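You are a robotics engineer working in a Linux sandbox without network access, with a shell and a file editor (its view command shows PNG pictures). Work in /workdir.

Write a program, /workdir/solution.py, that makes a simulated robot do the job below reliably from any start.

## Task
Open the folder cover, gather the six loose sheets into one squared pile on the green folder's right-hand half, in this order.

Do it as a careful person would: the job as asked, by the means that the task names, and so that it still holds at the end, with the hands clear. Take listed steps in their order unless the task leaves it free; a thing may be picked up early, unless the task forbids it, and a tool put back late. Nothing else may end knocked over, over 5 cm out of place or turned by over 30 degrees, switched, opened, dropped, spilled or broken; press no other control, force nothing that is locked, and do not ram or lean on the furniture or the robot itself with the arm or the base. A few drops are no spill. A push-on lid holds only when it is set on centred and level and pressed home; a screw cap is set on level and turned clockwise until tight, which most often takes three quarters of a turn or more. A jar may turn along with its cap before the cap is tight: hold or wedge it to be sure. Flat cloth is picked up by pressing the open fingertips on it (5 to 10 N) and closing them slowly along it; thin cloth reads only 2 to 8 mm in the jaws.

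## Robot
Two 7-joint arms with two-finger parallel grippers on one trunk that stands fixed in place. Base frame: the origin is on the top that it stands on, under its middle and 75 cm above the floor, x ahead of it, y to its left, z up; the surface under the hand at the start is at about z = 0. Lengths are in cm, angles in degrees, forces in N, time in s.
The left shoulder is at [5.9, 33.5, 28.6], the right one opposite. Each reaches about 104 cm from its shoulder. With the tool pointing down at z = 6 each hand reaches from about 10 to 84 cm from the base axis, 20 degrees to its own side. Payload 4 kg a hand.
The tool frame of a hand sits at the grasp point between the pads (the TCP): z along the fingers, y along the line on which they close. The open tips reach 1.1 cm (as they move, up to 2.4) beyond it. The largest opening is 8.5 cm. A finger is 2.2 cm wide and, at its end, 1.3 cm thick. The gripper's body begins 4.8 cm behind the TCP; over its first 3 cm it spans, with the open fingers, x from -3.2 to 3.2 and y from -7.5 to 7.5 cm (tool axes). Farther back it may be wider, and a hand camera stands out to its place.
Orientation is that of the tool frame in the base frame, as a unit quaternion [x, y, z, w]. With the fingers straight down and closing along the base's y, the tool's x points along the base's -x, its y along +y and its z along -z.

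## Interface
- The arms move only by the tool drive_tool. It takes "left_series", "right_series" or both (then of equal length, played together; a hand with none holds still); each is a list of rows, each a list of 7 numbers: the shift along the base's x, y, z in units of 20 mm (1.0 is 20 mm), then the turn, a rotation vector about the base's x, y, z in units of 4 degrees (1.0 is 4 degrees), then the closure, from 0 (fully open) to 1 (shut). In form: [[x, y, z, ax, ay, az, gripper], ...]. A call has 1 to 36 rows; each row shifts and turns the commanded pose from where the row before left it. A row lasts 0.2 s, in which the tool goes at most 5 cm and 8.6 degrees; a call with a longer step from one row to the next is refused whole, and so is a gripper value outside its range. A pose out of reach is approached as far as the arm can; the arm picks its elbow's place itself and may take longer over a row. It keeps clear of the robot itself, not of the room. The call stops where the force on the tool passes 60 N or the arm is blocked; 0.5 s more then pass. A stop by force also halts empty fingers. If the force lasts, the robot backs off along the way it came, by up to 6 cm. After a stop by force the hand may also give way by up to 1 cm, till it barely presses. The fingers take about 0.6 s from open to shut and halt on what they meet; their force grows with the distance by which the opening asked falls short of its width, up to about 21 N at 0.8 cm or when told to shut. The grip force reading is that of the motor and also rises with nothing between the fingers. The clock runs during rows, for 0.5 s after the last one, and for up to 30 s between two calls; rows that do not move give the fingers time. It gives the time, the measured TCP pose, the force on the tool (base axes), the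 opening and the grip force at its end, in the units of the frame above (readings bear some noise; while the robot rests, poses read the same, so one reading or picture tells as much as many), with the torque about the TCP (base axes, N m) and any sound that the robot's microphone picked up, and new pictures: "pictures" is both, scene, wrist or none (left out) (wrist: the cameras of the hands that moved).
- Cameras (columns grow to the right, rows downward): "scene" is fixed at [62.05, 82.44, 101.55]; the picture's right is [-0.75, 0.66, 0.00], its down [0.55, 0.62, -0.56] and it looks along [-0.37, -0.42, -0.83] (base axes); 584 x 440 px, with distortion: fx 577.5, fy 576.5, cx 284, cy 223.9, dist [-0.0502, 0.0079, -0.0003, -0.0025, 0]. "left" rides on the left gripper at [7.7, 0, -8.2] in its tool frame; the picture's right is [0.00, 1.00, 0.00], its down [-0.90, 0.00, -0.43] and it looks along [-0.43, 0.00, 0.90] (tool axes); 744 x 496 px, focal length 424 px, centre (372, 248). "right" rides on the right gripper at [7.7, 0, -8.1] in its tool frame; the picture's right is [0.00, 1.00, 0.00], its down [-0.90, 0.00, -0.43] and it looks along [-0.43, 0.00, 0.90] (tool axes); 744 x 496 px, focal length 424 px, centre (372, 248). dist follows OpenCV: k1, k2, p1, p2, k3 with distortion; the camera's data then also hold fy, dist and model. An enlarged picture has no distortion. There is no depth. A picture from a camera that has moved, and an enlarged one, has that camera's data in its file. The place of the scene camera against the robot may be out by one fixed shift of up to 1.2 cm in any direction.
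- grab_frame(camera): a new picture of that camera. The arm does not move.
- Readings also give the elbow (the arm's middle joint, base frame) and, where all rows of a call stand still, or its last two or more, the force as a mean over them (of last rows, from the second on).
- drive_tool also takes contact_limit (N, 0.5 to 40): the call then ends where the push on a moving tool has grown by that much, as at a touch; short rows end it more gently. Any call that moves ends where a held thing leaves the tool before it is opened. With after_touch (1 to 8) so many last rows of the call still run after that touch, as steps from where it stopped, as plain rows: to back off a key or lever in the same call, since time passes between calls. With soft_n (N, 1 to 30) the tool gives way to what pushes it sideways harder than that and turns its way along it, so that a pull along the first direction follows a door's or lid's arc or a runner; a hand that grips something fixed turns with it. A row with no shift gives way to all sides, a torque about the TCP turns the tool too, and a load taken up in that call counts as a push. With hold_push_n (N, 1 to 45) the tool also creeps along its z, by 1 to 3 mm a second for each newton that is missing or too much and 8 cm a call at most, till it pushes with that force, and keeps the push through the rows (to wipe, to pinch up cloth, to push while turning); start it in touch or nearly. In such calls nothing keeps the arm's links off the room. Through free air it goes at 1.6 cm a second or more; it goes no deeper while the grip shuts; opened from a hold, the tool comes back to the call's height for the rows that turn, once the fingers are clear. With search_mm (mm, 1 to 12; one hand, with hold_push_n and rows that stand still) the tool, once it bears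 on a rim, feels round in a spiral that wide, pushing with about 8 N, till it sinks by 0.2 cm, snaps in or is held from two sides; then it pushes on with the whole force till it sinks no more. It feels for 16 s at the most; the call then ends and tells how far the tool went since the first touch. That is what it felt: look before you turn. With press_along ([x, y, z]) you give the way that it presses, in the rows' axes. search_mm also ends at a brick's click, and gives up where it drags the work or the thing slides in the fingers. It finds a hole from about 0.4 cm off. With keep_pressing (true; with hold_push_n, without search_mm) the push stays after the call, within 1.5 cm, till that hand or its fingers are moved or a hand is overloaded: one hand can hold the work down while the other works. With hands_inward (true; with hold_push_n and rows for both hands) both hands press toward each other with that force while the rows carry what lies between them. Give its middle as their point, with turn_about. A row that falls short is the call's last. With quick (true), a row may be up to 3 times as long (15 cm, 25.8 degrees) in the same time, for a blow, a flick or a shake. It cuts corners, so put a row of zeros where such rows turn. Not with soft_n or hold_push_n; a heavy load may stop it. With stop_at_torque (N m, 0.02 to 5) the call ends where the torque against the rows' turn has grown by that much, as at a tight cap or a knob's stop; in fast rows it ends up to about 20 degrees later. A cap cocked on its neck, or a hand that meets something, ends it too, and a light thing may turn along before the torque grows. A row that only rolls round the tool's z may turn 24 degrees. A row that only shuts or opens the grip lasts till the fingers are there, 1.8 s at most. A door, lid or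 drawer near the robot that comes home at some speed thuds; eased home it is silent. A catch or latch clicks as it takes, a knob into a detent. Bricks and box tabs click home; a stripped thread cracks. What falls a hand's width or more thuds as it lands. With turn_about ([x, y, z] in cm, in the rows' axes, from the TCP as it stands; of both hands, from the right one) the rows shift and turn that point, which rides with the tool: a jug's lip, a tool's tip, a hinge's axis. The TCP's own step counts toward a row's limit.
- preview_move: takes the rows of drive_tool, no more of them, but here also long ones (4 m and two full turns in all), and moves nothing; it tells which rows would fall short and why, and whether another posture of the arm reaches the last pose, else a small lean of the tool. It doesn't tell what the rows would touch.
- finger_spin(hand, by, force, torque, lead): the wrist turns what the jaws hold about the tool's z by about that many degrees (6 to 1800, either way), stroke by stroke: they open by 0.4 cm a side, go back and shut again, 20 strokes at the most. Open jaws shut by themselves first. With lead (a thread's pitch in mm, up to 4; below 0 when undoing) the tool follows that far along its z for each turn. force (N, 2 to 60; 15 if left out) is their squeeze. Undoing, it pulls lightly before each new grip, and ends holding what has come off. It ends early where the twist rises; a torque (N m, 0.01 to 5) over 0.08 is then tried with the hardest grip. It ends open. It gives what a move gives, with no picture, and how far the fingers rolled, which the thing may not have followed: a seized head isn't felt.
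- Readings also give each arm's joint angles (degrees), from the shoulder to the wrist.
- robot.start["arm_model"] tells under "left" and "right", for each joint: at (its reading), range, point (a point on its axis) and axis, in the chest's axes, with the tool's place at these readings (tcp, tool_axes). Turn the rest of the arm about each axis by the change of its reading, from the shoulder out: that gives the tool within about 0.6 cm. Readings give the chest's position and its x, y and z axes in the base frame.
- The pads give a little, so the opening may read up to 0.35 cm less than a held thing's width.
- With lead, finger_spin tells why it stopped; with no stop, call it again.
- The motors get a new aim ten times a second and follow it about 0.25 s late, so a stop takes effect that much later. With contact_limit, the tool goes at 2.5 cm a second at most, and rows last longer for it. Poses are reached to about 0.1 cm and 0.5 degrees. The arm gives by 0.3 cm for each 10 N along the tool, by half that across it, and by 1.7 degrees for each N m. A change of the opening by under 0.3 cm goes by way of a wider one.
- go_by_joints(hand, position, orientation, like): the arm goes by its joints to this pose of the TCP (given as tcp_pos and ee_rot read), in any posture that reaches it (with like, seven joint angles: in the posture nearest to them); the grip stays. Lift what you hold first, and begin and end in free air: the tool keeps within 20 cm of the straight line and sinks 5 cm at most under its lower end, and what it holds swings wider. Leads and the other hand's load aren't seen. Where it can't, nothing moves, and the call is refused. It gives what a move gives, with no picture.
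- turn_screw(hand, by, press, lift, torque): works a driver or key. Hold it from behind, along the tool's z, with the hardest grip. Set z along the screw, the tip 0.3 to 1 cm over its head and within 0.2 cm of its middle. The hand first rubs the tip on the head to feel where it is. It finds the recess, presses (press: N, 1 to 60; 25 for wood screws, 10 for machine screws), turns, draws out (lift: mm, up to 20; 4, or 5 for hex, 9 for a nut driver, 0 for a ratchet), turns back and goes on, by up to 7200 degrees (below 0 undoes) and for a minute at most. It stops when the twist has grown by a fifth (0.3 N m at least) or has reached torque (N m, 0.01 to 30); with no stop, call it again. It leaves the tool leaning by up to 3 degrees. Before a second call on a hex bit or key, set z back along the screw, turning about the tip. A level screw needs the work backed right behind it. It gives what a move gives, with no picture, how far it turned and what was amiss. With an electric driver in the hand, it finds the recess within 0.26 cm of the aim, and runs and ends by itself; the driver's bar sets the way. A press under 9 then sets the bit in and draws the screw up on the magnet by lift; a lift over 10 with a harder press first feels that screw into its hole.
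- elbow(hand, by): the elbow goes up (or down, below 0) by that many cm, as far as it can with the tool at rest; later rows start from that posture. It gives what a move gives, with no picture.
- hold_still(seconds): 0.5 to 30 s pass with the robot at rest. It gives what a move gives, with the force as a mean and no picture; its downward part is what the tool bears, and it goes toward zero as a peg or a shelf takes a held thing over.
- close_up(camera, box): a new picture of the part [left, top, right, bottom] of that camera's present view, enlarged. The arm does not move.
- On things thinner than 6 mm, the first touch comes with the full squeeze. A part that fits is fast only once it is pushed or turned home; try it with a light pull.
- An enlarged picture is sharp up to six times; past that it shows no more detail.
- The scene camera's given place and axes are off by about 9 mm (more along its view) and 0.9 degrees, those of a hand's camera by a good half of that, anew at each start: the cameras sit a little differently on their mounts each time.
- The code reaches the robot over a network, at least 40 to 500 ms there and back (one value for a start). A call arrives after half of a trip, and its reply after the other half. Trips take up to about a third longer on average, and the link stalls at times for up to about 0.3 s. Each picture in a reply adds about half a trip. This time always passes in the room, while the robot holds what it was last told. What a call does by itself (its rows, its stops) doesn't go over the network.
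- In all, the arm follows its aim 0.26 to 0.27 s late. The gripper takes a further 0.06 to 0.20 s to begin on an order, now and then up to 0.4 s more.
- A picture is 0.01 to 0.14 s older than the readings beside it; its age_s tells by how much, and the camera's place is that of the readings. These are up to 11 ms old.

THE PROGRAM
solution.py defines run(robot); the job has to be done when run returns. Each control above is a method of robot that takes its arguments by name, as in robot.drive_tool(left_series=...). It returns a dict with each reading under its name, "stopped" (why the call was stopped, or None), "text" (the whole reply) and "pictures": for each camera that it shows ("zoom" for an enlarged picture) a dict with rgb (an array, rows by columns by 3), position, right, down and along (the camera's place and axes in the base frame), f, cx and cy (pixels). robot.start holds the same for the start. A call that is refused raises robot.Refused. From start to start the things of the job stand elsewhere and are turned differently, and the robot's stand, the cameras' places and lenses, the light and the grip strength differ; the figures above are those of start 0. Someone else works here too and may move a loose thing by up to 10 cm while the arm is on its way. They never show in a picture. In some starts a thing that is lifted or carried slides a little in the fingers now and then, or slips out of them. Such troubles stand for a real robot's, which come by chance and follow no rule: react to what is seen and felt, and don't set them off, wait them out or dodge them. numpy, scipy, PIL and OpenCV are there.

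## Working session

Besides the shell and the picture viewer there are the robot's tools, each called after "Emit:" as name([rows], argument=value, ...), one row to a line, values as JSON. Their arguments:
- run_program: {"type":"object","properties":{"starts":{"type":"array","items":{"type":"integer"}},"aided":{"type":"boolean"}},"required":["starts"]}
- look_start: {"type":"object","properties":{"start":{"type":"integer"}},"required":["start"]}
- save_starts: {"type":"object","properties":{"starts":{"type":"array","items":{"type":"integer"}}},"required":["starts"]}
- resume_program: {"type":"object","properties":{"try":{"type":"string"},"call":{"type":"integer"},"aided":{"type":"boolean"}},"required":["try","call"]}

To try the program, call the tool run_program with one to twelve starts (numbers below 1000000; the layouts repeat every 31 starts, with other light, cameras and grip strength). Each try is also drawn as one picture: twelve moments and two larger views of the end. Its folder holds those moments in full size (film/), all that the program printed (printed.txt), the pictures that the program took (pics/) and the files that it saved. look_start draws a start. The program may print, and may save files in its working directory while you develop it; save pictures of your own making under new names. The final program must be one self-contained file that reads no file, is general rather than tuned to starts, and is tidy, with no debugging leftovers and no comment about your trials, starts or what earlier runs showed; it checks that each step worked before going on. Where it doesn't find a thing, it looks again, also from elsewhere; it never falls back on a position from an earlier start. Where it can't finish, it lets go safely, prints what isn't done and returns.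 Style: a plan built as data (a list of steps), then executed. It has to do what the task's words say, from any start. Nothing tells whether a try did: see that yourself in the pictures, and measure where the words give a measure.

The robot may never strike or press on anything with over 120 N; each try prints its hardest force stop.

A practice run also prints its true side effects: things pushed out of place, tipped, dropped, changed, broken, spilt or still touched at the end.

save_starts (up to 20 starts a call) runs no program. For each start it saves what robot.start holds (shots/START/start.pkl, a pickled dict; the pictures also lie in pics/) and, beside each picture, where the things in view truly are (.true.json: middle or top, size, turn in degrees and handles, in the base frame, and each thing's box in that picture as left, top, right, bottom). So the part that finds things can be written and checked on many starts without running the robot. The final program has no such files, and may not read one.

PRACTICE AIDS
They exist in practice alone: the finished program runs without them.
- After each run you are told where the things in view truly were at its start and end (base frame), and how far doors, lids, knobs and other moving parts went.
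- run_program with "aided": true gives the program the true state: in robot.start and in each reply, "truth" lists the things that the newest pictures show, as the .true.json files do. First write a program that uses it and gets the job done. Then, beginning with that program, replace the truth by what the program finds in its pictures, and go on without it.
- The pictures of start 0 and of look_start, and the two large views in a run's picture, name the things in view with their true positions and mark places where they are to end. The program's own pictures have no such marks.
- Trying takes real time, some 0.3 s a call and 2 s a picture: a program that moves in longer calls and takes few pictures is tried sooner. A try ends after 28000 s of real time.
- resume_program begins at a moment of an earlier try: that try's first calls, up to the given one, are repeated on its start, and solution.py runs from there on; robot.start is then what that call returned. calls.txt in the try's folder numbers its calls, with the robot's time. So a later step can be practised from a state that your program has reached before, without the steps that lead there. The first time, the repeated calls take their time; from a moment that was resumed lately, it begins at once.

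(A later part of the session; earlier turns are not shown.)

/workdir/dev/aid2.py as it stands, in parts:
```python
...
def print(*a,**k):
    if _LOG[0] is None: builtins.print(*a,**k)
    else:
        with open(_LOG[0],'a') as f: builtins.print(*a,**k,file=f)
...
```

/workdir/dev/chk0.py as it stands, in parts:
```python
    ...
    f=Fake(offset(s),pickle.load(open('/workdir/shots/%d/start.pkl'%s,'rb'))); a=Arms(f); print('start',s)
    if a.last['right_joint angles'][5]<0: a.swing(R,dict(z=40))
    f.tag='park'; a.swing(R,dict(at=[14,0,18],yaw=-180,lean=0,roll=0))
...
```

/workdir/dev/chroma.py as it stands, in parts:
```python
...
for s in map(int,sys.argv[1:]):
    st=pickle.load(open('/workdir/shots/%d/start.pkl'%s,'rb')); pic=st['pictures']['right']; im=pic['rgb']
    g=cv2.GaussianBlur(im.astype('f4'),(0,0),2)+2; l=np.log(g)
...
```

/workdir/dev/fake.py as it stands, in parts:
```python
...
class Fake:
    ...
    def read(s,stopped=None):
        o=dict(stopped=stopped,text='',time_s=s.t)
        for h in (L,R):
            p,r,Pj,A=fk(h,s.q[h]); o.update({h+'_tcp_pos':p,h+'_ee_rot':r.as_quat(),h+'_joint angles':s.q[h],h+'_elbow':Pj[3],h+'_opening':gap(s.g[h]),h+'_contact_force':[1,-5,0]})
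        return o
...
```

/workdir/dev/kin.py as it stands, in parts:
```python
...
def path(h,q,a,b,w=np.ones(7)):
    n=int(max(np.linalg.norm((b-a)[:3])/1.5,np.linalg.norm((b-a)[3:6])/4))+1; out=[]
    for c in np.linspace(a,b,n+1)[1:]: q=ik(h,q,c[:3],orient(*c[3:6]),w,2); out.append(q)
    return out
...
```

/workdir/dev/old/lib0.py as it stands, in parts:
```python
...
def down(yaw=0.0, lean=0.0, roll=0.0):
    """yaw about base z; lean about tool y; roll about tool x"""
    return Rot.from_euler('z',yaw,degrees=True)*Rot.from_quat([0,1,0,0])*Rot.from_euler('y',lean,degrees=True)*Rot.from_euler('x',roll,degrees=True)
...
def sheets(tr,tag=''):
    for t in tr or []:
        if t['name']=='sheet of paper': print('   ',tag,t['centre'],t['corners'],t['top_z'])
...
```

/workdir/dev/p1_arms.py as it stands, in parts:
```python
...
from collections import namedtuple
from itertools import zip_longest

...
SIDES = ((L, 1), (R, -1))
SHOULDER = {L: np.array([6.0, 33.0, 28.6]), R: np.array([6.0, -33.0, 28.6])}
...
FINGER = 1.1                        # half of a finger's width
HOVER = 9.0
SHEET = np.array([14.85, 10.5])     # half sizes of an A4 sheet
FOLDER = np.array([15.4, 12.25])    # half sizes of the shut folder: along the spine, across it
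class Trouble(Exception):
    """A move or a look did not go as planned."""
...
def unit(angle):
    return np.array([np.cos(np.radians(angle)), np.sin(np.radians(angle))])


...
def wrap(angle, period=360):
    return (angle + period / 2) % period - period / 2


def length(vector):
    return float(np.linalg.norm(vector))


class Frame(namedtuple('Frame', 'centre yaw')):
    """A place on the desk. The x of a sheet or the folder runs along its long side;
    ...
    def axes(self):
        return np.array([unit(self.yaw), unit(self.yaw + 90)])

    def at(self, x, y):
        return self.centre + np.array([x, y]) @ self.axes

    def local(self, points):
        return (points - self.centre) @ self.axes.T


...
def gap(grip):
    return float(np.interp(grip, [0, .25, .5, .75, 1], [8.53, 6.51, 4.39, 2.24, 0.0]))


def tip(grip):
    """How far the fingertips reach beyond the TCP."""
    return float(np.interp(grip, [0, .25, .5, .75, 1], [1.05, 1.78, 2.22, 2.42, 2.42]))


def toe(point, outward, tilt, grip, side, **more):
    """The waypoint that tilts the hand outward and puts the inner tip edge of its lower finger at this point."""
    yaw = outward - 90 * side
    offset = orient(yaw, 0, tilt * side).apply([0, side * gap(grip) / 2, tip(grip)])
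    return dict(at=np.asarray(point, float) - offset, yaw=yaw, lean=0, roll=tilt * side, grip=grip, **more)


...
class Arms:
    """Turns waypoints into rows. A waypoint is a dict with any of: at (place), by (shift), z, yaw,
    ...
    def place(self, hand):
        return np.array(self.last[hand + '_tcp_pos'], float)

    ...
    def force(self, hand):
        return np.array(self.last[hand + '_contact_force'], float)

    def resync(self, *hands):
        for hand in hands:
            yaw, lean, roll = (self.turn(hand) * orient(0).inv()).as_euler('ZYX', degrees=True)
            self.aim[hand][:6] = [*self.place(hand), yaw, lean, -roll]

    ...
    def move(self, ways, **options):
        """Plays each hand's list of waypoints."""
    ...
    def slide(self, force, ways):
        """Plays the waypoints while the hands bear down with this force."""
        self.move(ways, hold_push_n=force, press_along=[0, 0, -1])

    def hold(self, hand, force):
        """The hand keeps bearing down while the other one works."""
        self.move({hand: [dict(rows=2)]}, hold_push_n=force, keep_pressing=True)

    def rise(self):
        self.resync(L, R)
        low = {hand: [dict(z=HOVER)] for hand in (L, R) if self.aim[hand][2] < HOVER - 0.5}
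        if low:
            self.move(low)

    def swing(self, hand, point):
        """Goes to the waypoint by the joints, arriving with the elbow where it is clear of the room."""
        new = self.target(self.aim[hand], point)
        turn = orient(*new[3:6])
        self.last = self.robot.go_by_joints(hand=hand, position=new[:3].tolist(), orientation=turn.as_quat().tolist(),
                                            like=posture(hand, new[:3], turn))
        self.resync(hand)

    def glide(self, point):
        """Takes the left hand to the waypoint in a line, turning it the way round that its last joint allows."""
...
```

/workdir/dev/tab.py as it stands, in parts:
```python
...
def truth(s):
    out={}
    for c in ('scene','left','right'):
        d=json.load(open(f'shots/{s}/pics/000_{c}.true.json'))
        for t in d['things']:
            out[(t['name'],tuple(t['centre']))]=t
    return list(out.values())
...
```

View /workdir/dev/v.png

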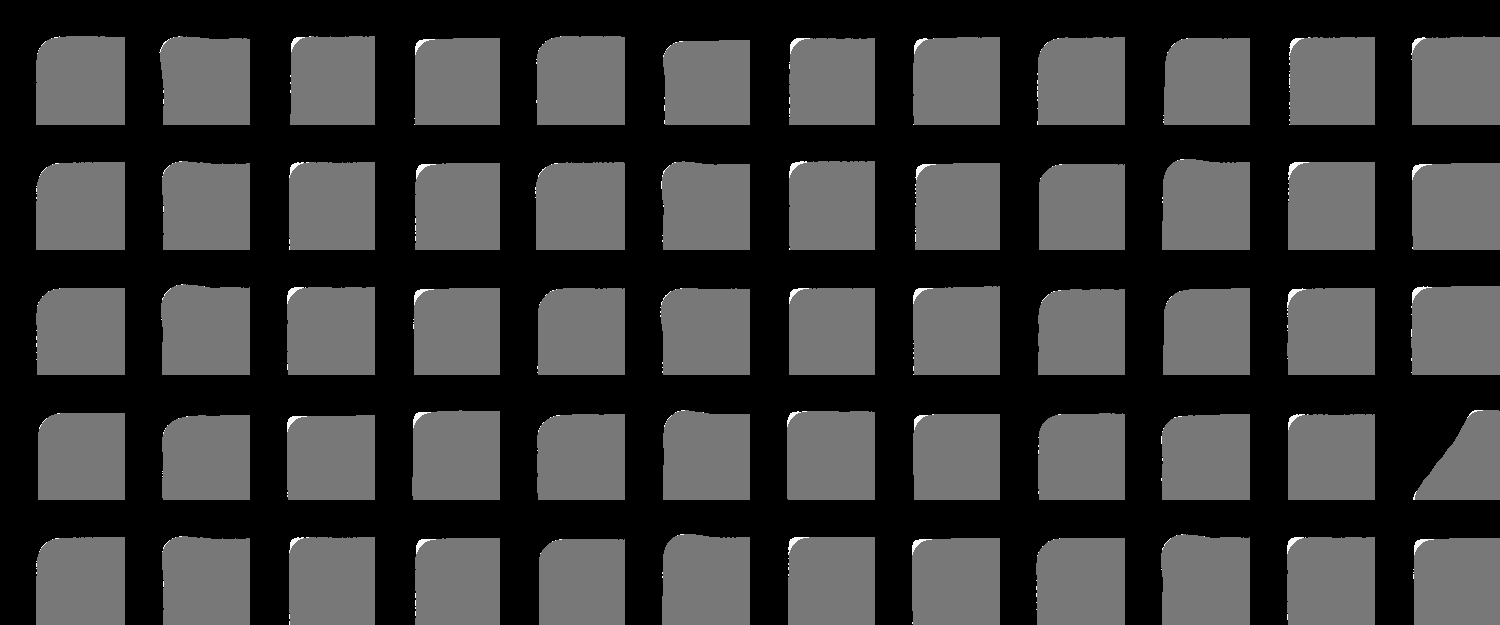

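```bash
cd /workdir && cat > dev/p2_eyes.py <<'EOF'


# ---------------------------------------------------------------- seeing

UNKNOWN, DESK, PAPER, GREEN = range(4)
CELL, ORIGIN, CELLS = 0.125, np.array([0.0, -50.0]), (600, 1280)


def grown(mask, size):
    return cv2.dilate(mask.astype(np.uint8), cv2.getStructuringElement(cv2.MORPH_ELLIPSE, (int(size) | 1,) * 2)) > 0


def shrunk(mask, size):
    return ~grown(~mask, size)


def opened(mask, size):
    return grown(shrunk(mask, size), size)


def linked(mask, seeds):
    """The pieces of the mask that hold a seed."""
    pieces = cv2.connectedComponents(mask.astype(np.uint8))[1]
    return np.isin(pieces, np.unique(pieces[mask & seeds]))


def blurred(image, sigma):
    return cv2.GaussianBlur(image.astype(np.float32), (0, 0), sigma)


def places(mask):
    return np.argwhere(mask) * CELL + ORIGIN


def patch(frame, xs, ys, step):
    """A grid of places between these limits of the frame's x and y."""
    return frame.centre + np.dstack(np.meshgrid(np.arange(*xs, step), np.arange(*ys, step), indexing='ij')) @ frame.axes


def classify(colour):
    """Labels the pixels of a white-balanced picture. White paper is a little bluer than the desk."""
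    red, green, blue = np.log(colour).transpose(2, 0, 1)
    lit, greenness = green > -0.8, green - (red + blue) / 2
    greenish = (greenness > 0.2) & (green > red + 0.05)
    plain = lit & ~greenish
    inner = shrunk(plain, 5)
    smooth = opened(inner & (blurred(abs(green - blurred(green, 3)), 4) < 0.02), 13)
    if not smooth.any():
        return np.full(lit.shape, UNKNOWN, np.uint8)
    blueness = blurred((blue - (red + green) / 2) * inner, 2) / (blurred(inner, 2) + 1e-6)
    tints = blueness[smooth]
    paper = blueness > np.median(tints[tints < np.percentile(tints, 15) + 0.04]) + 0.038
    folder = linked(lit & greenish, shrunk(lit & (greenness > 0.45), 5))
    plain &= grown(smooth, 31)
    return np.select([folder, plain & paper, plain], [GREEN, PAPER, DESK], UNKNOWN).astype(np.uint8)


def fit_outline(points, half, give):
    """Lays a rectangle of this half size, give or take, on edge points, passing over those that
    belong to something else. Gives its frame and its half size as seen."""
    centre, _, angle = cv2.minAreaRect(points.astype(np.float32))
    limits = np.array([np.inf, np.inf, np.inf, give, give])

    def misfit(p):
        return np.r_[(abs(Frame(p[:2], p[2]).local(points)) - half - p[3:]).max(axis=1), p[3:]]

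    fits = []
    for yaw in (angle, angle + 90):
        p = np.array([*centre, yaw, 0, 0])
        for spread in (1.5, 0.5, 0.2):
            fit = least_squares(misfit, p, loss='cauchy', f_scale=spread, x_scale=[1, 1, 4, 1, 1], bounds=(-limits, limits))
            p = fit.x
        fits.append(fit)
    p = min(fits, key=lambda fit: fit.cost).x
    return Frame(p[:2], wrap(p[2], 180)), half + p[3:]


class View:
    """One picture from above, and what it shows on a grid over the desk."""

    def __init__(self, picture, scale, offset):
        self.picture, self.scale, self.offset = picture, scale, offset.copy()
        self.y = picture['position'][1]
        colour = blurred(picture['rgb'], 0.7) + 2
        self.colour = colour / np.median(colour[colour[..., 1] >= np.percentile(colour[..., 1], 70)], axis=0)
        self.labels = classify(self.colour)
        grid = np.indices(CELLS).transpose(1, 2, 0) * CELL + ORIGIN
        chart = self.sample(self.labels, grid)
        paper = opened((chart == PAPER) & (grid[..., 0] > 11.5), 7)
        self.paper = linked(paper, shrunk(paper, 2 / CELL))
        self.green = chart == GREEN
        self.desk = opened(chart == DESK, 5)

    def sample(self, image, spots, method=cv2.INTER_NEAREST):
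        """The image's values at a grid of places on the desk."""
        camera = self.picture
        rays = np.dstack([spots - self.offset, np.full(spots.shape[:2], 0.3)]) - camera['position']
        zoom = camera['f'] * self.scale / np.maximum(rays @ camera['along'], 1)
        columns, rows = camera['cx'] + zoom * (rays @ camera['right']), camera['cy'] + zoom * (rays @ camera['down'])
        return cv2.remap(image, columns.astype(np.float32), rows.astype(np.float32), method)

    def share(self, label, frame, xs, ys):
        return (self.sample(self.labels, patch(frame, xs, ys, 0.1)) == label).mean()

    def sharpness(self, corner):
        """The green area that rounding would take off this corner (a frame that points into the folder)."""
        greenness = self.colour[..., 1] - (self.colour[..., 0] + self.colour[..., 2]) / 2
        values = self.sample(greenness, patch(corner, (-1.5, 3.5), (-1.5, 3.5), 0.04), cv2.INTER_CUBIC)
        green = values > np.median(values[50:, 50:]) / 2
        return (green & ~opened(green, 41))[:60, :60].sum() * 0.04 ** 2

    def folder(self):
        """The frame of the folder's lower half, whether the cover is open, and the folder's size as seen
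        over its true size. A shut folder has sharp corners at its spine and round ones at its free edge."""
        edge = places(self.green & ~shrunk(self.green, 3) & grown(self.desk, 5))
        if len(edge) < 100:
            raise Trouble('the outline of the folder is not to be seen')
        if max(cv2.minAreaRect(edge.astype(np.float32))[1]) > 2.8 * FOLDER[0]:
            whole, _ = fit_outline(edge, FOLDER * [1, 2], 0.15)
            return Frame(whole.at(0, -FOLDER[1]), whole.yaw), True, 1.0
        frame, half = fit_outline(edge, FOLDER, 0.6)
        vote = sum(y * np.clip(self.sharpness(Frame(frame.at(*half * (x, y)), frame.yaw + turn)) - 0.07, -0.05, 0.05)
                   for x, y, turn in ((-1, -1, 0), (1, -1, 90), (1, 1, 180), (-1, 1, 270)))
        return Frame(frame.centre, wrap(frame.yaw + 180 * (vote < 0))), False, half.sum() / FOLDER.sum()

    def pile(self):
        """The frame of the paper, taken as one pile, and how far any of it sticks out of a sheet's outline."""
        edge = places(self.paper & ~shrunk(self.paper, 3))
        frame, _ = fit_outline(edge[::2], SHEET, 0.6)
        return frame, abs(np.percentile(abs(frame.local(edge)), 99, axis=0) - SHEET).max()


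class Eyes:
    """Finds the sheets and the folder, each from straight above, with the left hand's camera."""

    def __init__(self, arms):
        self.arms = arms
        self.scale, self.offset = 1.0, np.zeros(2)      # corrections for the way the camera sits
        self.expected = dict(paper=5.0, green=45.0)     # the y at which to look first
        self.views = []

    def view(self, y):
        for view in self.views:
            if abs(view.y - y) <= 8:
                return view
        station = dict(at=[42.7, y, 45], yaw=-180, lean=15, roll=0, grip=0)
        if not self.views:
            self.arms.swing(L, station)
        self.arms.glide(station)
        self.views.append(View(self.arms.robot.grab_frame(camera=L)['pictures'][L], self.scale, self.offset))
        return self.views[-1]

    def find(self, kind):
        """A view from over this kind of thing; it is sought where it was last, then elsewhere."""
        for y in (self.expected[kind], 20, 60):
            for _ in range(3):
                view = self.view(y)
                ys = places(getattr(view, kind))[:, 1]
                if len(ys) * CELL ** 2 < 100:
                    break
                y = np.clip(min((ys.min() + ys.max()) / 2, ys.min() + 20 if kind == 'green' else np.inf), 3, 66)
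                if abs(view.y - y) <= 8:
                    self.expected[kind] = y
                    return view
        raise Trouble('no %s is to be seen' % dict(paper='sheet', green='folder')[kind])

    def look(self):
        self.views = []
        order = sorted(self.expected, key=lambda kind: abs(self.expected[kind] - self.arms.place(L)[1]))
        found = {kind: self.find(kind) for kind in order}
        self.over_paper = found['paper']
        self.paper = places(self.over_paper.paper)
        self.pile, self.overhang = self.over_paper.pile()
        near = abs(found['green'].y - self.over_paper.y) < 20 and self.over_paper.green.sum() > 0.8 * found['green'].green.sum()
        self.folder, self.open, size = (self.over_paper if near else found['green']).folder()
        self.scale *= size ** 0.7
EOF
cat > dev/p3_job.py <<'EOF'


# ---------------------------------------------------------------- the job

X, Y = 0, 90            # the two directions in which the sheets are gathered
SLANT = 14.0            # of the folder against the pile, so that one corner of it meets the pile first
INSET = 4.3             # of that corner from the pile's end
MARGIN = 2.0            # left between a landing finger and an edge that was seen
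ON_COVER = (3, 15.5)    # where the left hand takes the open folder


class Job:
    def __init__(self, robot):
        self.arms = Arms(robot)
        self.eyes = Eyes(self.arms)
        self.pile_spot = self.folder_spot = self.right_limit = None

    # ---- moves that all steps share

    def withdraw(self):
        """Lifts both hands off the desk and takes the right one out of the way."""
        self.arms.rise()
        if self.arms.last['right_joint angles'][5] < 0:     # an overturned wrist is righted up in the air
            self.arms.swing(R, dict(z=40))
        if length(self.arms.place(R) - [14, 0, 18]) > 1:
            self.arms.swing(R, dict(at=[14, 0, 18], yaw=180, lean=0, roll=0))

    def look(self):
        self.withdraw()
        self.eyes.look()
        if self.pile_spot is None:
            low, high = self.span(Y)
            self.pile_spot = np.array([32, np.clip((low + high) / 2 - 3, 5, 11)])
            self.folder_spot = Frame(self.pile_spot + [1.4, 34], SLANT)
            self.right_limit = min(low + 6, self.pile_spot[1] - 17)

    def land(self, spots, surface, force=4):
        """Sets the open fingertips of each hand down at its (place, yaw, lean) and lets them bear on the surface."""
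        arms, z = self.arms, tip(0) + surface
        poses = {hand: dict(at=[*place, HOVER], yaw=yaw, lean=lean, roll=0, grip=0) for hand, (place, yaw, lean) in spots.items()}
        if L in poses:
            arms.glide(poses[L])
        if R in poses:
            arms.swing(R, poses[R])
        arms.move({hand: [dict(pose, z=6)] for hand, pose in poses.items()})
        arms.move({hand: [dict(z=z + 0.5)] for hand in poses}, contact_limit=15)
        arms.slide(force, {hand: [dict(rows=6)] for hand in poses})

    def glide_rows(self, hand, goal, step):
        """The number of rows that take the hand to the goal in steps of this length."""
        return int(length(goal - self.arms.place(hand)[:2]) / step) + 3

    # ---- measures of the heap

    def span(self, axis):
        along = self.eyes.paper @ unit(axis)
        return along.min(), along.max()

    def extent(self, axis):
        """The middle of the heap, and its half length along the axis in the lane where the fences stand."""
        points = Frame(np.zeros(2), axis).local(self.eyes.paper)
        across = (points[:, 1].min() + points[:, 1].max()) / 2
        lane = points[abs(points[:, 1] - across) < 7.5, 0]
        return Frame(np.zeros(2), axis).at((lane.min() + lane.max()) / 2, across), np.ptp(lane) / 2

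    def paper_spots(self, axis):
        """The places where both fingertips, set across the axis, land well on paper."""
        kernel = np.ones([int(size / CELL) for size in ((5.5, 13) if axis == X else (13, 5.5))], np.uint8)
        spots = places(cv2.erode(self.eyes.over_paper.paper.astype(np.uint8), kernel))
        if not len(spots):
            raise Trouble('no sheet lies free to be pressed on')
        return spots

    def paper_end(self, axis, side):
        spots = self.paper_spots(axis)
        return spots[np.argmax(side * spots @ unit(axis) - 0.4 * abs((spots - self.extent(axis)[0]) @ unit(axis + 90)))]

    def clearance(self):
        """How far the nearest paper lies from the folder's lower half."""
        return (abs(self.eyes.folder.local(self.eyes.paper)) - FOLDER).max(axis=1).min()

    # ---- making room: the sheets are slid over one another with fingertips pressed on them

    def within_reach(self):
        return self.span(Y)[0] >= self.right_limit

    def fetch(self):
        spot = self.paper_end(Y, -1)
        hand = L if length(spot - SHOULDER[L][:2]) < 68 else R
        self.land({hand: (spot, -90, 0)}, surface=0.2)
        self.arms.slide(3, {hand: [dict(at=[np.clip(self.pile_spot[0] + 6, spot[0] - 10, spot[0]), spot[1] + 11], rows=12)]})

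    def is_heaped(self):
        low, high = self.span(Y) - self.pile_spot[1]
        return high - low < 39 and -20 < low and high < 23

    def heap(self):
        ends = {hand: self.paper_end(Y, side) for hand, side in SIDES}
        self.land({hand: (end, -90, 0) for hand, end in ends.items()}, surface=0.2)
        near = ends[R] + [0, np.clip(self.pile_spot[1] - 12 - ends[R][1], 0, 12)]
        far = np.array([near[0], min(near[1] + 27, ends[L][1])])
        self.arms.slide(3, {R: [dict(at=near, rows=22)], L: [dict(at=far)]})

    def fences_have_room(self):
        centre, half = self.extent(X)
        beyond = (half + MARGIN, half + MARGIN + 2 * FINGER + 1.5)
        return centre[0] - half > 14 and half < 19.5 and self.eyes.over_paper.share(UNKNOWN, Frame(centre, X), beyond, (-7, 7)) < 0.01

    def draw_near(self):
        ends = {hand: self.paper_end(X, side) for hand, side in SIDES}
        self.land({hand: (ends[hand], 90 - 90 * side, 0) for hand, side in SIDES}, surface=0.2)
        near = ends[R] + [np.clip(self.pile_spot[0] - 12 - ends[R][0], -4, 8), 0]
        far = ends[L] + [np.clip(near[0] + 29 - ends[L][0], -12, 0), 0]
        self.arms.slide(3, {R: [dict(at=near)], L: [dict(at=far, rows=14)]})

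    # ---- moving the folder

    def steer_folder(self, goal):
        """Slides the shut folder to the goal. On the way the hand stirs it round: a sliding thing is easily turned."""
        centre, by = self.eyes.folder.centre, wrap(goal.yaw - self.eyes.folder.yaw)
        out = centre - SHOULDER[L][:2]
        offset = out / length(out) * np.clip(26.5 - length(out), 0, 9)      # the hand cannot come closer to its shoulder
        if length(offset) > 3 or abs(by) <= 3:
            by = 0
        by += np.sign(by) * min(6, 2 + abs(by) / 10)
        yaw = -150 - by / 2
        self.land({L: (centre + offset, yaw, 0)}, surface=0.5, force=10)
        way = []
        if by:
            via = np.array([31.5, max(47, self.span(Y)[1] + 24.5)])
            count = int(abs(by) / 1.8) + 6
            way.append(dict(at=via, rows=self.glide_rows(L, via, 1.5)))
            way += [dict(at=via + [1.5, 3.5] * unit(45 * i), yaw=yaw + by * i / count) for i in range(count + 1)]
            centre = via
        way.append(dict(at=goal.centre + Frame(0, by).at(*offset), rows=int(length(goal.centre - centre) / 1.5) + 3))
        self.arms.slide(10, {L: way})

    def take_cover(self):
        self.land({L: (self.eyes.folder.at(*ON_COVER), self.eyes.folder.yaw - 90, 0)}, surface=0.5, force=8)

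    @staticmethod
    def cover_at(folder, rows):
        return dict(at=folder.at(*ON_COVER), yaw=folder.yaw - 90, rows=rows)

    def shortfall(self):
        """How much farther to the left the shut folder has to lie for a hand to stand between it and the sheets."""
        folder = self.eyes.folder
        return self.span(Y)[1] + MARGIN + 2 * FINGER + 1 - folder.centre[1] + FOLDER @ abs(folder.axes[:, 1])

    def folder_is_aside(self):
        return self.eyes.open or self.shortfall() <= 0

    def push_folder_aside(self):
        self.steer_folder(Frame(self.eyes.folder.centre + [0, self.shortfall() + 1.5], self.eyes.folder.yaw))

    def folder_is_placed(self):
        folder, spot = self.eyes.folder, self.folder_spot
        return length(folder.centre - spot.centre) < (3.5 if self.eyes.open else 2) and abs(wrap(folder.yaw - spot.yaw)) < 4.5

    def place_folder(self):
        if self.eyes.open:
            self.take_cover()
            self.arms.slide(10, {L: [self.cover_at(self.folder_spot, 16)]})
        else:
            self.steer_folder(self.folder_spot)

    # ---- the cover

    def cover_is_open(self):
        return self.eyes.open

    def open_cover(self):
        """The left hand stands behind the spine. A finger of the right hand catches the cover's edge and raises
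        the cover; the left hand takes it over between its fingers and lays it down."""
        arms, folder = self.arms, self.eyes.folder
        along, out, outward = folder.axes[0], -folder.axes[1], folder.yaw - 90
        hinge = folder.at(0, FOLDER[1])
        grip, near, far = 0.5, -11, 5

        def arc(offset, radius, angle):
            return np.array([*(hinge + along * offset + out * radius * unit(angle)[0]), 0.3 + radius * unit(angle)[1]])

        def lifter(point, tilt, **more):
            return toe(point, outward, tilt, grip, 1, **more)

        def receiver(radius, angle, opening):
            return dict(at=arc(far, radius, angle), yaw=outward - 90, grip=opening, roll=np.interp(angle, [70, 90, 150], [20, 0, -22]))

        edge = folder.at(near, -FOLDER[1] - MARGIN)
        self.land({L: (folder.at(near + 8, FOLDER[1] + MARGIN + FINGER), outward, 0)}, surface=0, force=5)
        arms.swing(R, lifter([*edge, HOVER - 2], 10))
        arms.hold(L, 5)
        arms.move({R: [lifter([*edge, 0.8], 10, rows=4), lifter([*edge, 0.3], 10, rows=2)]})
        arms.slide(2, {R: [dict(rows=5), dict(by=-out * (2 * MARGIN + 0.5), rows=20), dict(rows=2)]})
        arms.move({R: [dict(by=[*(-out * 0.1), 1.0], rows=6), dict(rows=2)]})
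        arms.resync(L)
        if arms.force(R)[:2] @ out < 1.5:
            arms.move({L: [dict(by=[*-out, 3])], R: [dict(by=[*(out * 2), 3])]})
            raise Trouble('the finger did not catch the cover')
        touch = arms.place(R) + arms.turn(R).apply([0, gap(grip) / 2, tip(grip)])
        hinge = hinge + out * ((touch[:2] - hinge) @ out - 23.95)
        for angle, radius, tilt in ((3, 23.55, 16), (5, 23.35, 23), (10, 23.0, 31), (18, 22.6, 36)):
            arms.move({R: [lifter(arc(near, radius, angle), tilt, rows=4)]})
        arms.resync(L)
        arms.move({L: [dict(by=[*-out, 3]), dict(at=[*(hinge - out * 6 + along * far), 20]),
                       dict(at=[*(hinge - out * 2 + along * far), 34], yaw=outward - 90, grip=0.3)]})
        arms.move({R: [lifter(arc(near, 22.2, angle), 32 + angle / 5) for angle in range(25, 71, 5)]})
        arms.move({L: [receiver(31, 70, 0.3), receiver(23.5, 70, 0.3), receiver(23.5, 70, 0.55), dict(rows=2)]})
        arms.move({R: [dict(by=[*(out * 3.5), 3.5]), dict(by=[*(out * 15), 0], roll=15)]})
        arms.move({L: [receiver(23.5, angle, 0.55) for angle in range(75, 156, 5)]
                   + [toe(arc(far, 22.8, angle), outward + 180, 22, 0.55, -1) for angle in (163, 168, 172, 175, 177, 178.5)]})
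        arms.move({L: [dict(by=-out * 1.8, rows=6), dict(by=[0, 0, 6], roll=-10), dict(z=12, roll=0), dict(at=hinge)]})

    # ---- squaring: the hands stand on the desk as two fences and push the edges of the sheets

    def squeeze(self, centre, axis, stages, force=12):
        """Takes both fences through stages of (half their distance, grip, rows)."""
        ways, before = {L: [{}], R: [{}]}, self.arms.aim[L][6]
        for half, grip, rows in stages:
            for hand, side in SIDES:
                ways[hand].append(dict(at=centre + side * unit(axis) * (half + FINGER), by=[0, 0, tip(grip) - tip(before)],
                                       grip=grip, rows=rows))
            before = grip
        self.arms.slide(force, ways)

    def stroke(self, centre, axis, size, slack):
        """The fingers of both fences part along a circle, which turns each sheet to within slack degrees of square."""
        grips = np.linspace(0.7, 0, 9)
        spreads = np.array([gap(grip) / 2 + 0.8 for grip in grips])
        radius = np.hypot((size + spreads[-1] * unit(slack)[1]) / unit(slack)[0] - 0.15, spreads[-1])
        halves = np.sqrt(radius ** 2 - spreads ** 2)
        self.squeeze(centre, axis, [(halves[0] + 0.5, 0, 3)], force=4)
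        self.arms.move({hand: [dict(z=tip(grips[0]) + 0.3, rows=2), dict(grip=grips[0], rows=3), dict(rows=2)] for hand in (L, R)})
        self.squeeze(centre, axis, [(halves[0] + 0.5, grips[0], 5), *zip(halves, grips, [1] * 9), (halves[-1], 0, 2)])

    def align(self, axis, play, slacks=(), extent=None):
        """Closes the fences till each is play away from a squared pile's edge. Gives the middle between them."""
        size = SHEET[0 if axis == X else 1]
        centre, half = extent or self.extent(axis)
        self.land({hand: (centre + side * unit(axis) * (half + MARGIN + FINGER), axis + 90 - 90 * side, -2) for hand, side in SIDES},
                  surface=0, force=6)
        leeway = 3 + half - size
        shift = np.clip((self.pile_spot - centre) @ unit(axis), -leeway, leeway)
        centre, closed = centre + unit(axis) * shift, min(half, size + play)
        self.squeeze(centre, axis, [(closed, 0, int((half + MARGIN - closed + abs(shift)) / 0.7) + 2), (closed, 0, 2)])
        for slack in slacks:
            self.stroke(centre, axis, size, slack)
        self.arms.slide(4, {hand: [dict(by=side * unit(axis), rows=4)] for hand, side in SIDES})
        self.arms.rise()
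        return centre

    def is_narrow(self):
        return max(abs(self.span(Y) - self.pile_spot[1])) < 15.8

    def narrow(self):
        self.align(Y, 2.5)

    def is_short(self):
        return self.extent(X)[1] < SHEET[0] + 2.4

    def shorten(self):
        self.align(X, 1.8)

    def is_straight(self):
        return np.ptp(self.span(Y)) < 2 * SHEET[1] + 2.8

    def straighten(self):
        self.align(Y, 2.5, slacks=(12, 5, 1))

    def is_square(self):
        return self.eyes.overhang < 0.3 and abs(self.eyes.pile.yaw) < 3

    def is_pile(self):
        return self.eyes.overhang < 0.55

    def square(self):
        centre = self.align(X, -0.6)
        centre = self.align(Y, 1.0, slacks=(0,), extent=(centre, SHEET[1] + 1.0))
        centre = self.align(X, -0.4, extent=(centre, SHEET[0]))
        self.look()
        if self.is_pile() and length(centre - self.eyes.pile.centre) < 2:    # the fences show where the pile truly is
            self.eyes.offset += centre - self.eyes.pile.centre

    # ---- onto the folder

    def overlap(self):
        """How far the folder's leading corner reaches under the pile; 0 if it lies on top of it."""
        eyes = self.eyes
        corner = Frame(eyes.folder.at(*-FOLDER), eyes.folder.yaw)
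        x, y = eyes.pile.local(corner.centre)
        hidden = eyes.over_paper.share(GREEN, corner, (0.4, 2), (0.1, 0.5)) < 0.3
        return SHEET[1] - y if hidden and abs(x) < SHEET[0] + 3 else 0

    def corner_is_under(self):
        return self.overlap() > 1.0

    def can_enter(self):
        return self.is_pile() and self.eyes.folder.centre[1] < self.folder_spot.centre[1] + 5 and 7 < self.eyes.folder.yaw < 22

    def enter(self):
        """The left hand holds the pile's middle and the right one pushes its end, so that this end arches.
        The arch is slid over the corner of the folder and let down on it."""
        pile, folder = self.eyes.pile, self.eyes.folder
        depth = np.clip(11.5 * np.tan(np.radians(folder.yaw - pile.yaw)), 2, 3.2)
        goal = Frame(Frame(folder.at(*-FOLDER), pile.yaw).at(SHEET[0] - INSET, -SHEET[1]), pile.yaw)
        end = -SHEET[0] - FINGER

        def hands(y, push, rows):
            return {L: [dict(at=goal.at(3, y), rows=rows), {}], R: [dict(at=goal.at(end + push, y))]}

        self.land({L: (pile.at(3, 0), pile.yaw + 180, 0), R: (pile.at(end - 1.3, 0), pile.yaw + 180, -2)}, surface=0.3, force=5)
        self.arms.slide(5, hands(-1.5, -1.3, self.glide_rows(L, goal.at(3, -1.5), 0.7)))
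        self.arms.slide(10, hands(-1.5, 1.6, 10))
        self.arms.slide(6, hands(depth, 1.6, 9))
        self.arms.slide(6, hands(depth, -1.0, 8))

    def folder_is_under(self):
        return self.overlap() > 13

    def slip_under(self):
        """The right hand holds the pile's far edge down on the desk while the left one slides the folder under it."""
        pile, folder = self.eyes.pile, self.eyes.folder
        start, end = folder.at(*-FOLDER), pile.at(INSET - SHEET[0], -6.5)
        way = []
        for share, turned in ((0.2, 0), (0.45, 0.3), (0.7, 0.65), (1, 1)):
            corner = Frame(start + (end - start) * share, folder.yaw + (pile.yaw - folder.yaw) * turned)
            way.append(self.cover_at(Frame(corner.at(*FOLDER), corner.yaw), 6))
        self.take_cover()
        self.land({R: (pile.at(-3, 1.4 - SHEET[1]), pile.yaw - 90, 0)}, surface=0.3, force=8)
        self.arms.hold(R, 10)
        self.arms.slide(10, {L: way + [{}]})

    def misplacement(self):
        return self.eyes.folder.local(self.eyes.pile.centre), wrap(self.eyes.pile.yaw - self.eyes.folder.yaw)

    def is_home(self):
        (x, y), turn = self.misplacement()
        return self.is_pile() and abs(x) < 0.4 and abs(y) < 0.8 and abs(turn) < 1.2

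    def slide_home(self):
        """The left hand holds the folder and the right one slides the pile: first towards the spine, then along it,
        so that the pile meets the folder's turned-up corner from its low side."""
        pile, folder, grab = self.eyes.pile, self.eyes.folder, np.array([-2, -2.5])
        x, y = self.misplacement()[0]
        self.take_cover()
        self.arms.hold(L, 12)
        self.land({R: (pile.at(*grab), pile.yaw - 90, 0)}, surface=0.55)
        self.arms.slide(4, {R: [dict(rows=2), dict(at=folder.at(*grab + [x, 0]), yaw=folder.yaw - 90, rows=int(abs(y) / 0.6) + 4),
                                dict(at=folder.at(*grab), rows=int(abs(x) / 0.6) + 3), {}]})

    # ---- going back

    def is_apart(self):
        return not self.eyes.open or self.clearance() > 4

    def part(self):
        """Takes the sheets back to their place on the desk and the open folder to its own."""
        spots, middle = self.paper_spots(Y), self.eyes.paper.mean(axis=0)
        spots = spots[np.linalg.norm(spots - SHOULDER[R][:2], axis=1) < 70]
        if not len(spots):
            raise Trouble('the sheets are out of reach')
        spot = spots[np.argmin(np.linalg.norm(spots - middle, axis=1))]
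        self.take_cover()
        self.land({R: (spot, -90, 0)}, surface=0.55)
        self.arms.slide(5, {R: [dict(by=self.pile_spot - middle)], L: [self.cover_at(self.folder_spot, 24)]})


# ---------------------------------------------------------------- the plan

Step = namedtuple('Step', 'name action done tries needs', defaults=[None])

PLAN = [
    Step('draw the farthest sheets in', Job.fetch, Job.within_reach, 3),
    Step('push the sheets out of the way', Job.heap, Job.is_heaped, 3),
    Step('slide the folder clear of the sheets', Job.push_folder_aside, Job.folder_is_aside, 3),
    Step('clear a place for the folder', Job.narrow, Job.is_narrow, 3, Job.folder_is_aside),
    Step('turn the folder between the hands', Job.place_folder, Job.folder_is_placed, 7, Job.is_narrow),
    Step('open the cover', Job.open_cover, Job.cover_is_open, 3, Job.folder_is_placed),
    Step('draw the sheets away from the things behind them', Job.draw_near, Job.fences_have_room, 3),
    Step('push the ends of the sheets together', Job.shorten, Job.is_short, 3, Job.fences_have_room),
    Step('turn the sheets straight', Job.straighten, Job.is_straight, 3, Job.is_apart),
    Step('square the pile', Job.square, Job.is_square, 3, Job.is_straight),
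    Step('set the open folder beside the pile', Job.place_folder, Job.folder_is_placed, 3),
    Step("bring the pile over the folder's corner", Job.enter, Job.corner_is_under, 3, Job.can_enter),
    Step('slip the folder under the pile', Job.slip_under, Job.folder_is_under, 2, Job.is_pile),
    Step("slide the pile to the middle of the folder's right-hand half", Job.slide_home, Job.is_home, 5, Job.is_pile),
]
RETREAT = [Step('take the sheets off the folder to begin anew', Job.part, Job.is_apart, 3)]


def perform(job, step):
    """Repeats the step's action until a look shows that it has worked."""
    for _ in range(step.tries):
        if step.done(job) or (step.needs and not step.needs(job)):
            break
        print('Step:', step.name)
        try:
            step.action(job)
        except (Trouble, job.arms.robot.Refused) as trouble:
            print('Trouble:', trouble)
        job.look()
    return step.done(job)


def run(robot):
    job, left = Job(robot), PLAN
    try:
        job.look()
        for steps in (PLAN, RETREAT + PLAN, RETREAT + PLAN):
            left = list(dropwhile(lambda step: perform(job, step), steps))
            if not left:
                print("Done: the cover is open and the squared pile lies on the folder's right-hand half.")
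                return
            print('Did not work:', left[0].name)
    except (Trouble, robot.Refused) as trouble:
        print('Trouble:', trouble)
        job.arms.rise()
    print('Not done:', '; '.join(step.name for step in left))
EOF
sed -i 's/from itertools import zip_longest/from itertools import dropwhile, zip_longest/' dev/p1_arms.py
cat > dev/ev4.py <<'EOF'
import sys,pickle,time
for _f in ('p1_arms','p2_eyes'): exec(open('/workdir/dev/%s.py'%_f).read())
sys.path.insert(0,'/workdir/dev'); from tab import truth
np.set_printoptions(precision=2,suppress=True,linewidth=200)
for s in map(int,sys.argv[1:]):
    o=pickle.load(open('/workdir/dev/looks/start%d.pkl'%s,'rb')); g=[t for t in truth(s) if t['name']=='green folder'][0]
    T=Frame(np.array(g['centre'][:2]),g['yaw']+90); C=np.array([t['corners'] for t in truth(s) if t['name']=='sheet of paper']).reshape(-1,3)[:,:2]
    y,pic,_=min(o,key=lambda v:abs(v[0]-T.centre[1])); t=time.time(); v=View(pic,1,np.zeros(2)); f,op,size=v.folder(); f,op,size2=View(pic,size,np.zeros(2)).folder()
    y,pic,_=min(o,key=lambda v:abs(v[0]-C[:,1].mean())); w=View(pic,size,np.zeros(2)); p=places(w.paper)
    print(s,'d',f.centre-T.centre,'dyaw %.1f'%wrap(f.yaw-T.yaw),op,'size %.3f %.3f'%(size,size2),'paper lo',p.min(0)-C.min(0),'hi',p.max(0)-C.max(0),'over %.1f'%w.pile()[1],'%.1fs'%(time.time()-t))
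EOF
python dev/ev4.py 0 1 5 6 11 13 15 19 22 25 28 30
```

```text
0 d [-0.3   0.08] dyaw -0.7 False size 1.003 1.000 paper lo [-0.1  0.4] hi [-0.65 -0.3 ] over 37.3 1.2s
1 d [0.29 0.93] dyaw -0.2 False size 0.987 1.001 paper lo [0.4  1.78] hi [-1.15  0.45] over 38.0 1.2s
5 d [ 0.08 -0.91] dyaw 0.2 False size 1.015 0.999 paper lo [ 0.15 -0.35] hi [-1.65 -1.17] over 38.6 1.0s
6 d [0.28 0.31] dyaw -0.3 False size 1.011 0.999 paper lo [0.77 0.9 ] hi [0.1  0.07] over 37.3 1.1s
11 d [ 0.33 -0.4 ] dyaw 0.1 False size 0.972 1.001 paper lo [0.4  0.15] hi [-0.78 -0.42] over 37.5 1.0s
13 d [ 0.28 -0.05] dyaw 0.6 False size 1.005 0.999 paper lo [0.4  0.65] hi [-0.15 -0.05] over 38.6 1.0s
15 d [-0.47  0.26] dyaw 0.2 False size 1.005 1.000 paper lo [-0.23  0.9 ] hi [-1.15  0.07] over 38.5 1.1s
19 d [ 0.02 -0.  ] dyaw 0.2 False size 1.003 1.000 paper lo [0.27 0.27] hi [-0.27 -0.43] over 37.4 1.0s
22 d [-0.17  0.57] dyaw -0.1 False size 1.014 1.000 paper lo [-0.1   0.53] hi [-1.65 -0.17] over 37.3 1.2s
25 d [0.3  0.38] dyaw 0.0 False size 0.991 1.001 paper lo [0.27 0.4 ] hi [-0.15 -0.05] over 38.7 1.2s
28 d [-0.56 -0.36] dyaw -1.0 False size 0.997 1.000 paper lo [-0.48 -0.48] hi [-1.02 -1.05] over 37.5 1.1s
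30 d [ 0.33 -0.05] dyaw -0.5 False size 0.985 1.001 paper lo [0.52 0.4 ] hi [-0.9  -0.05] over 37.6 1.1s
```

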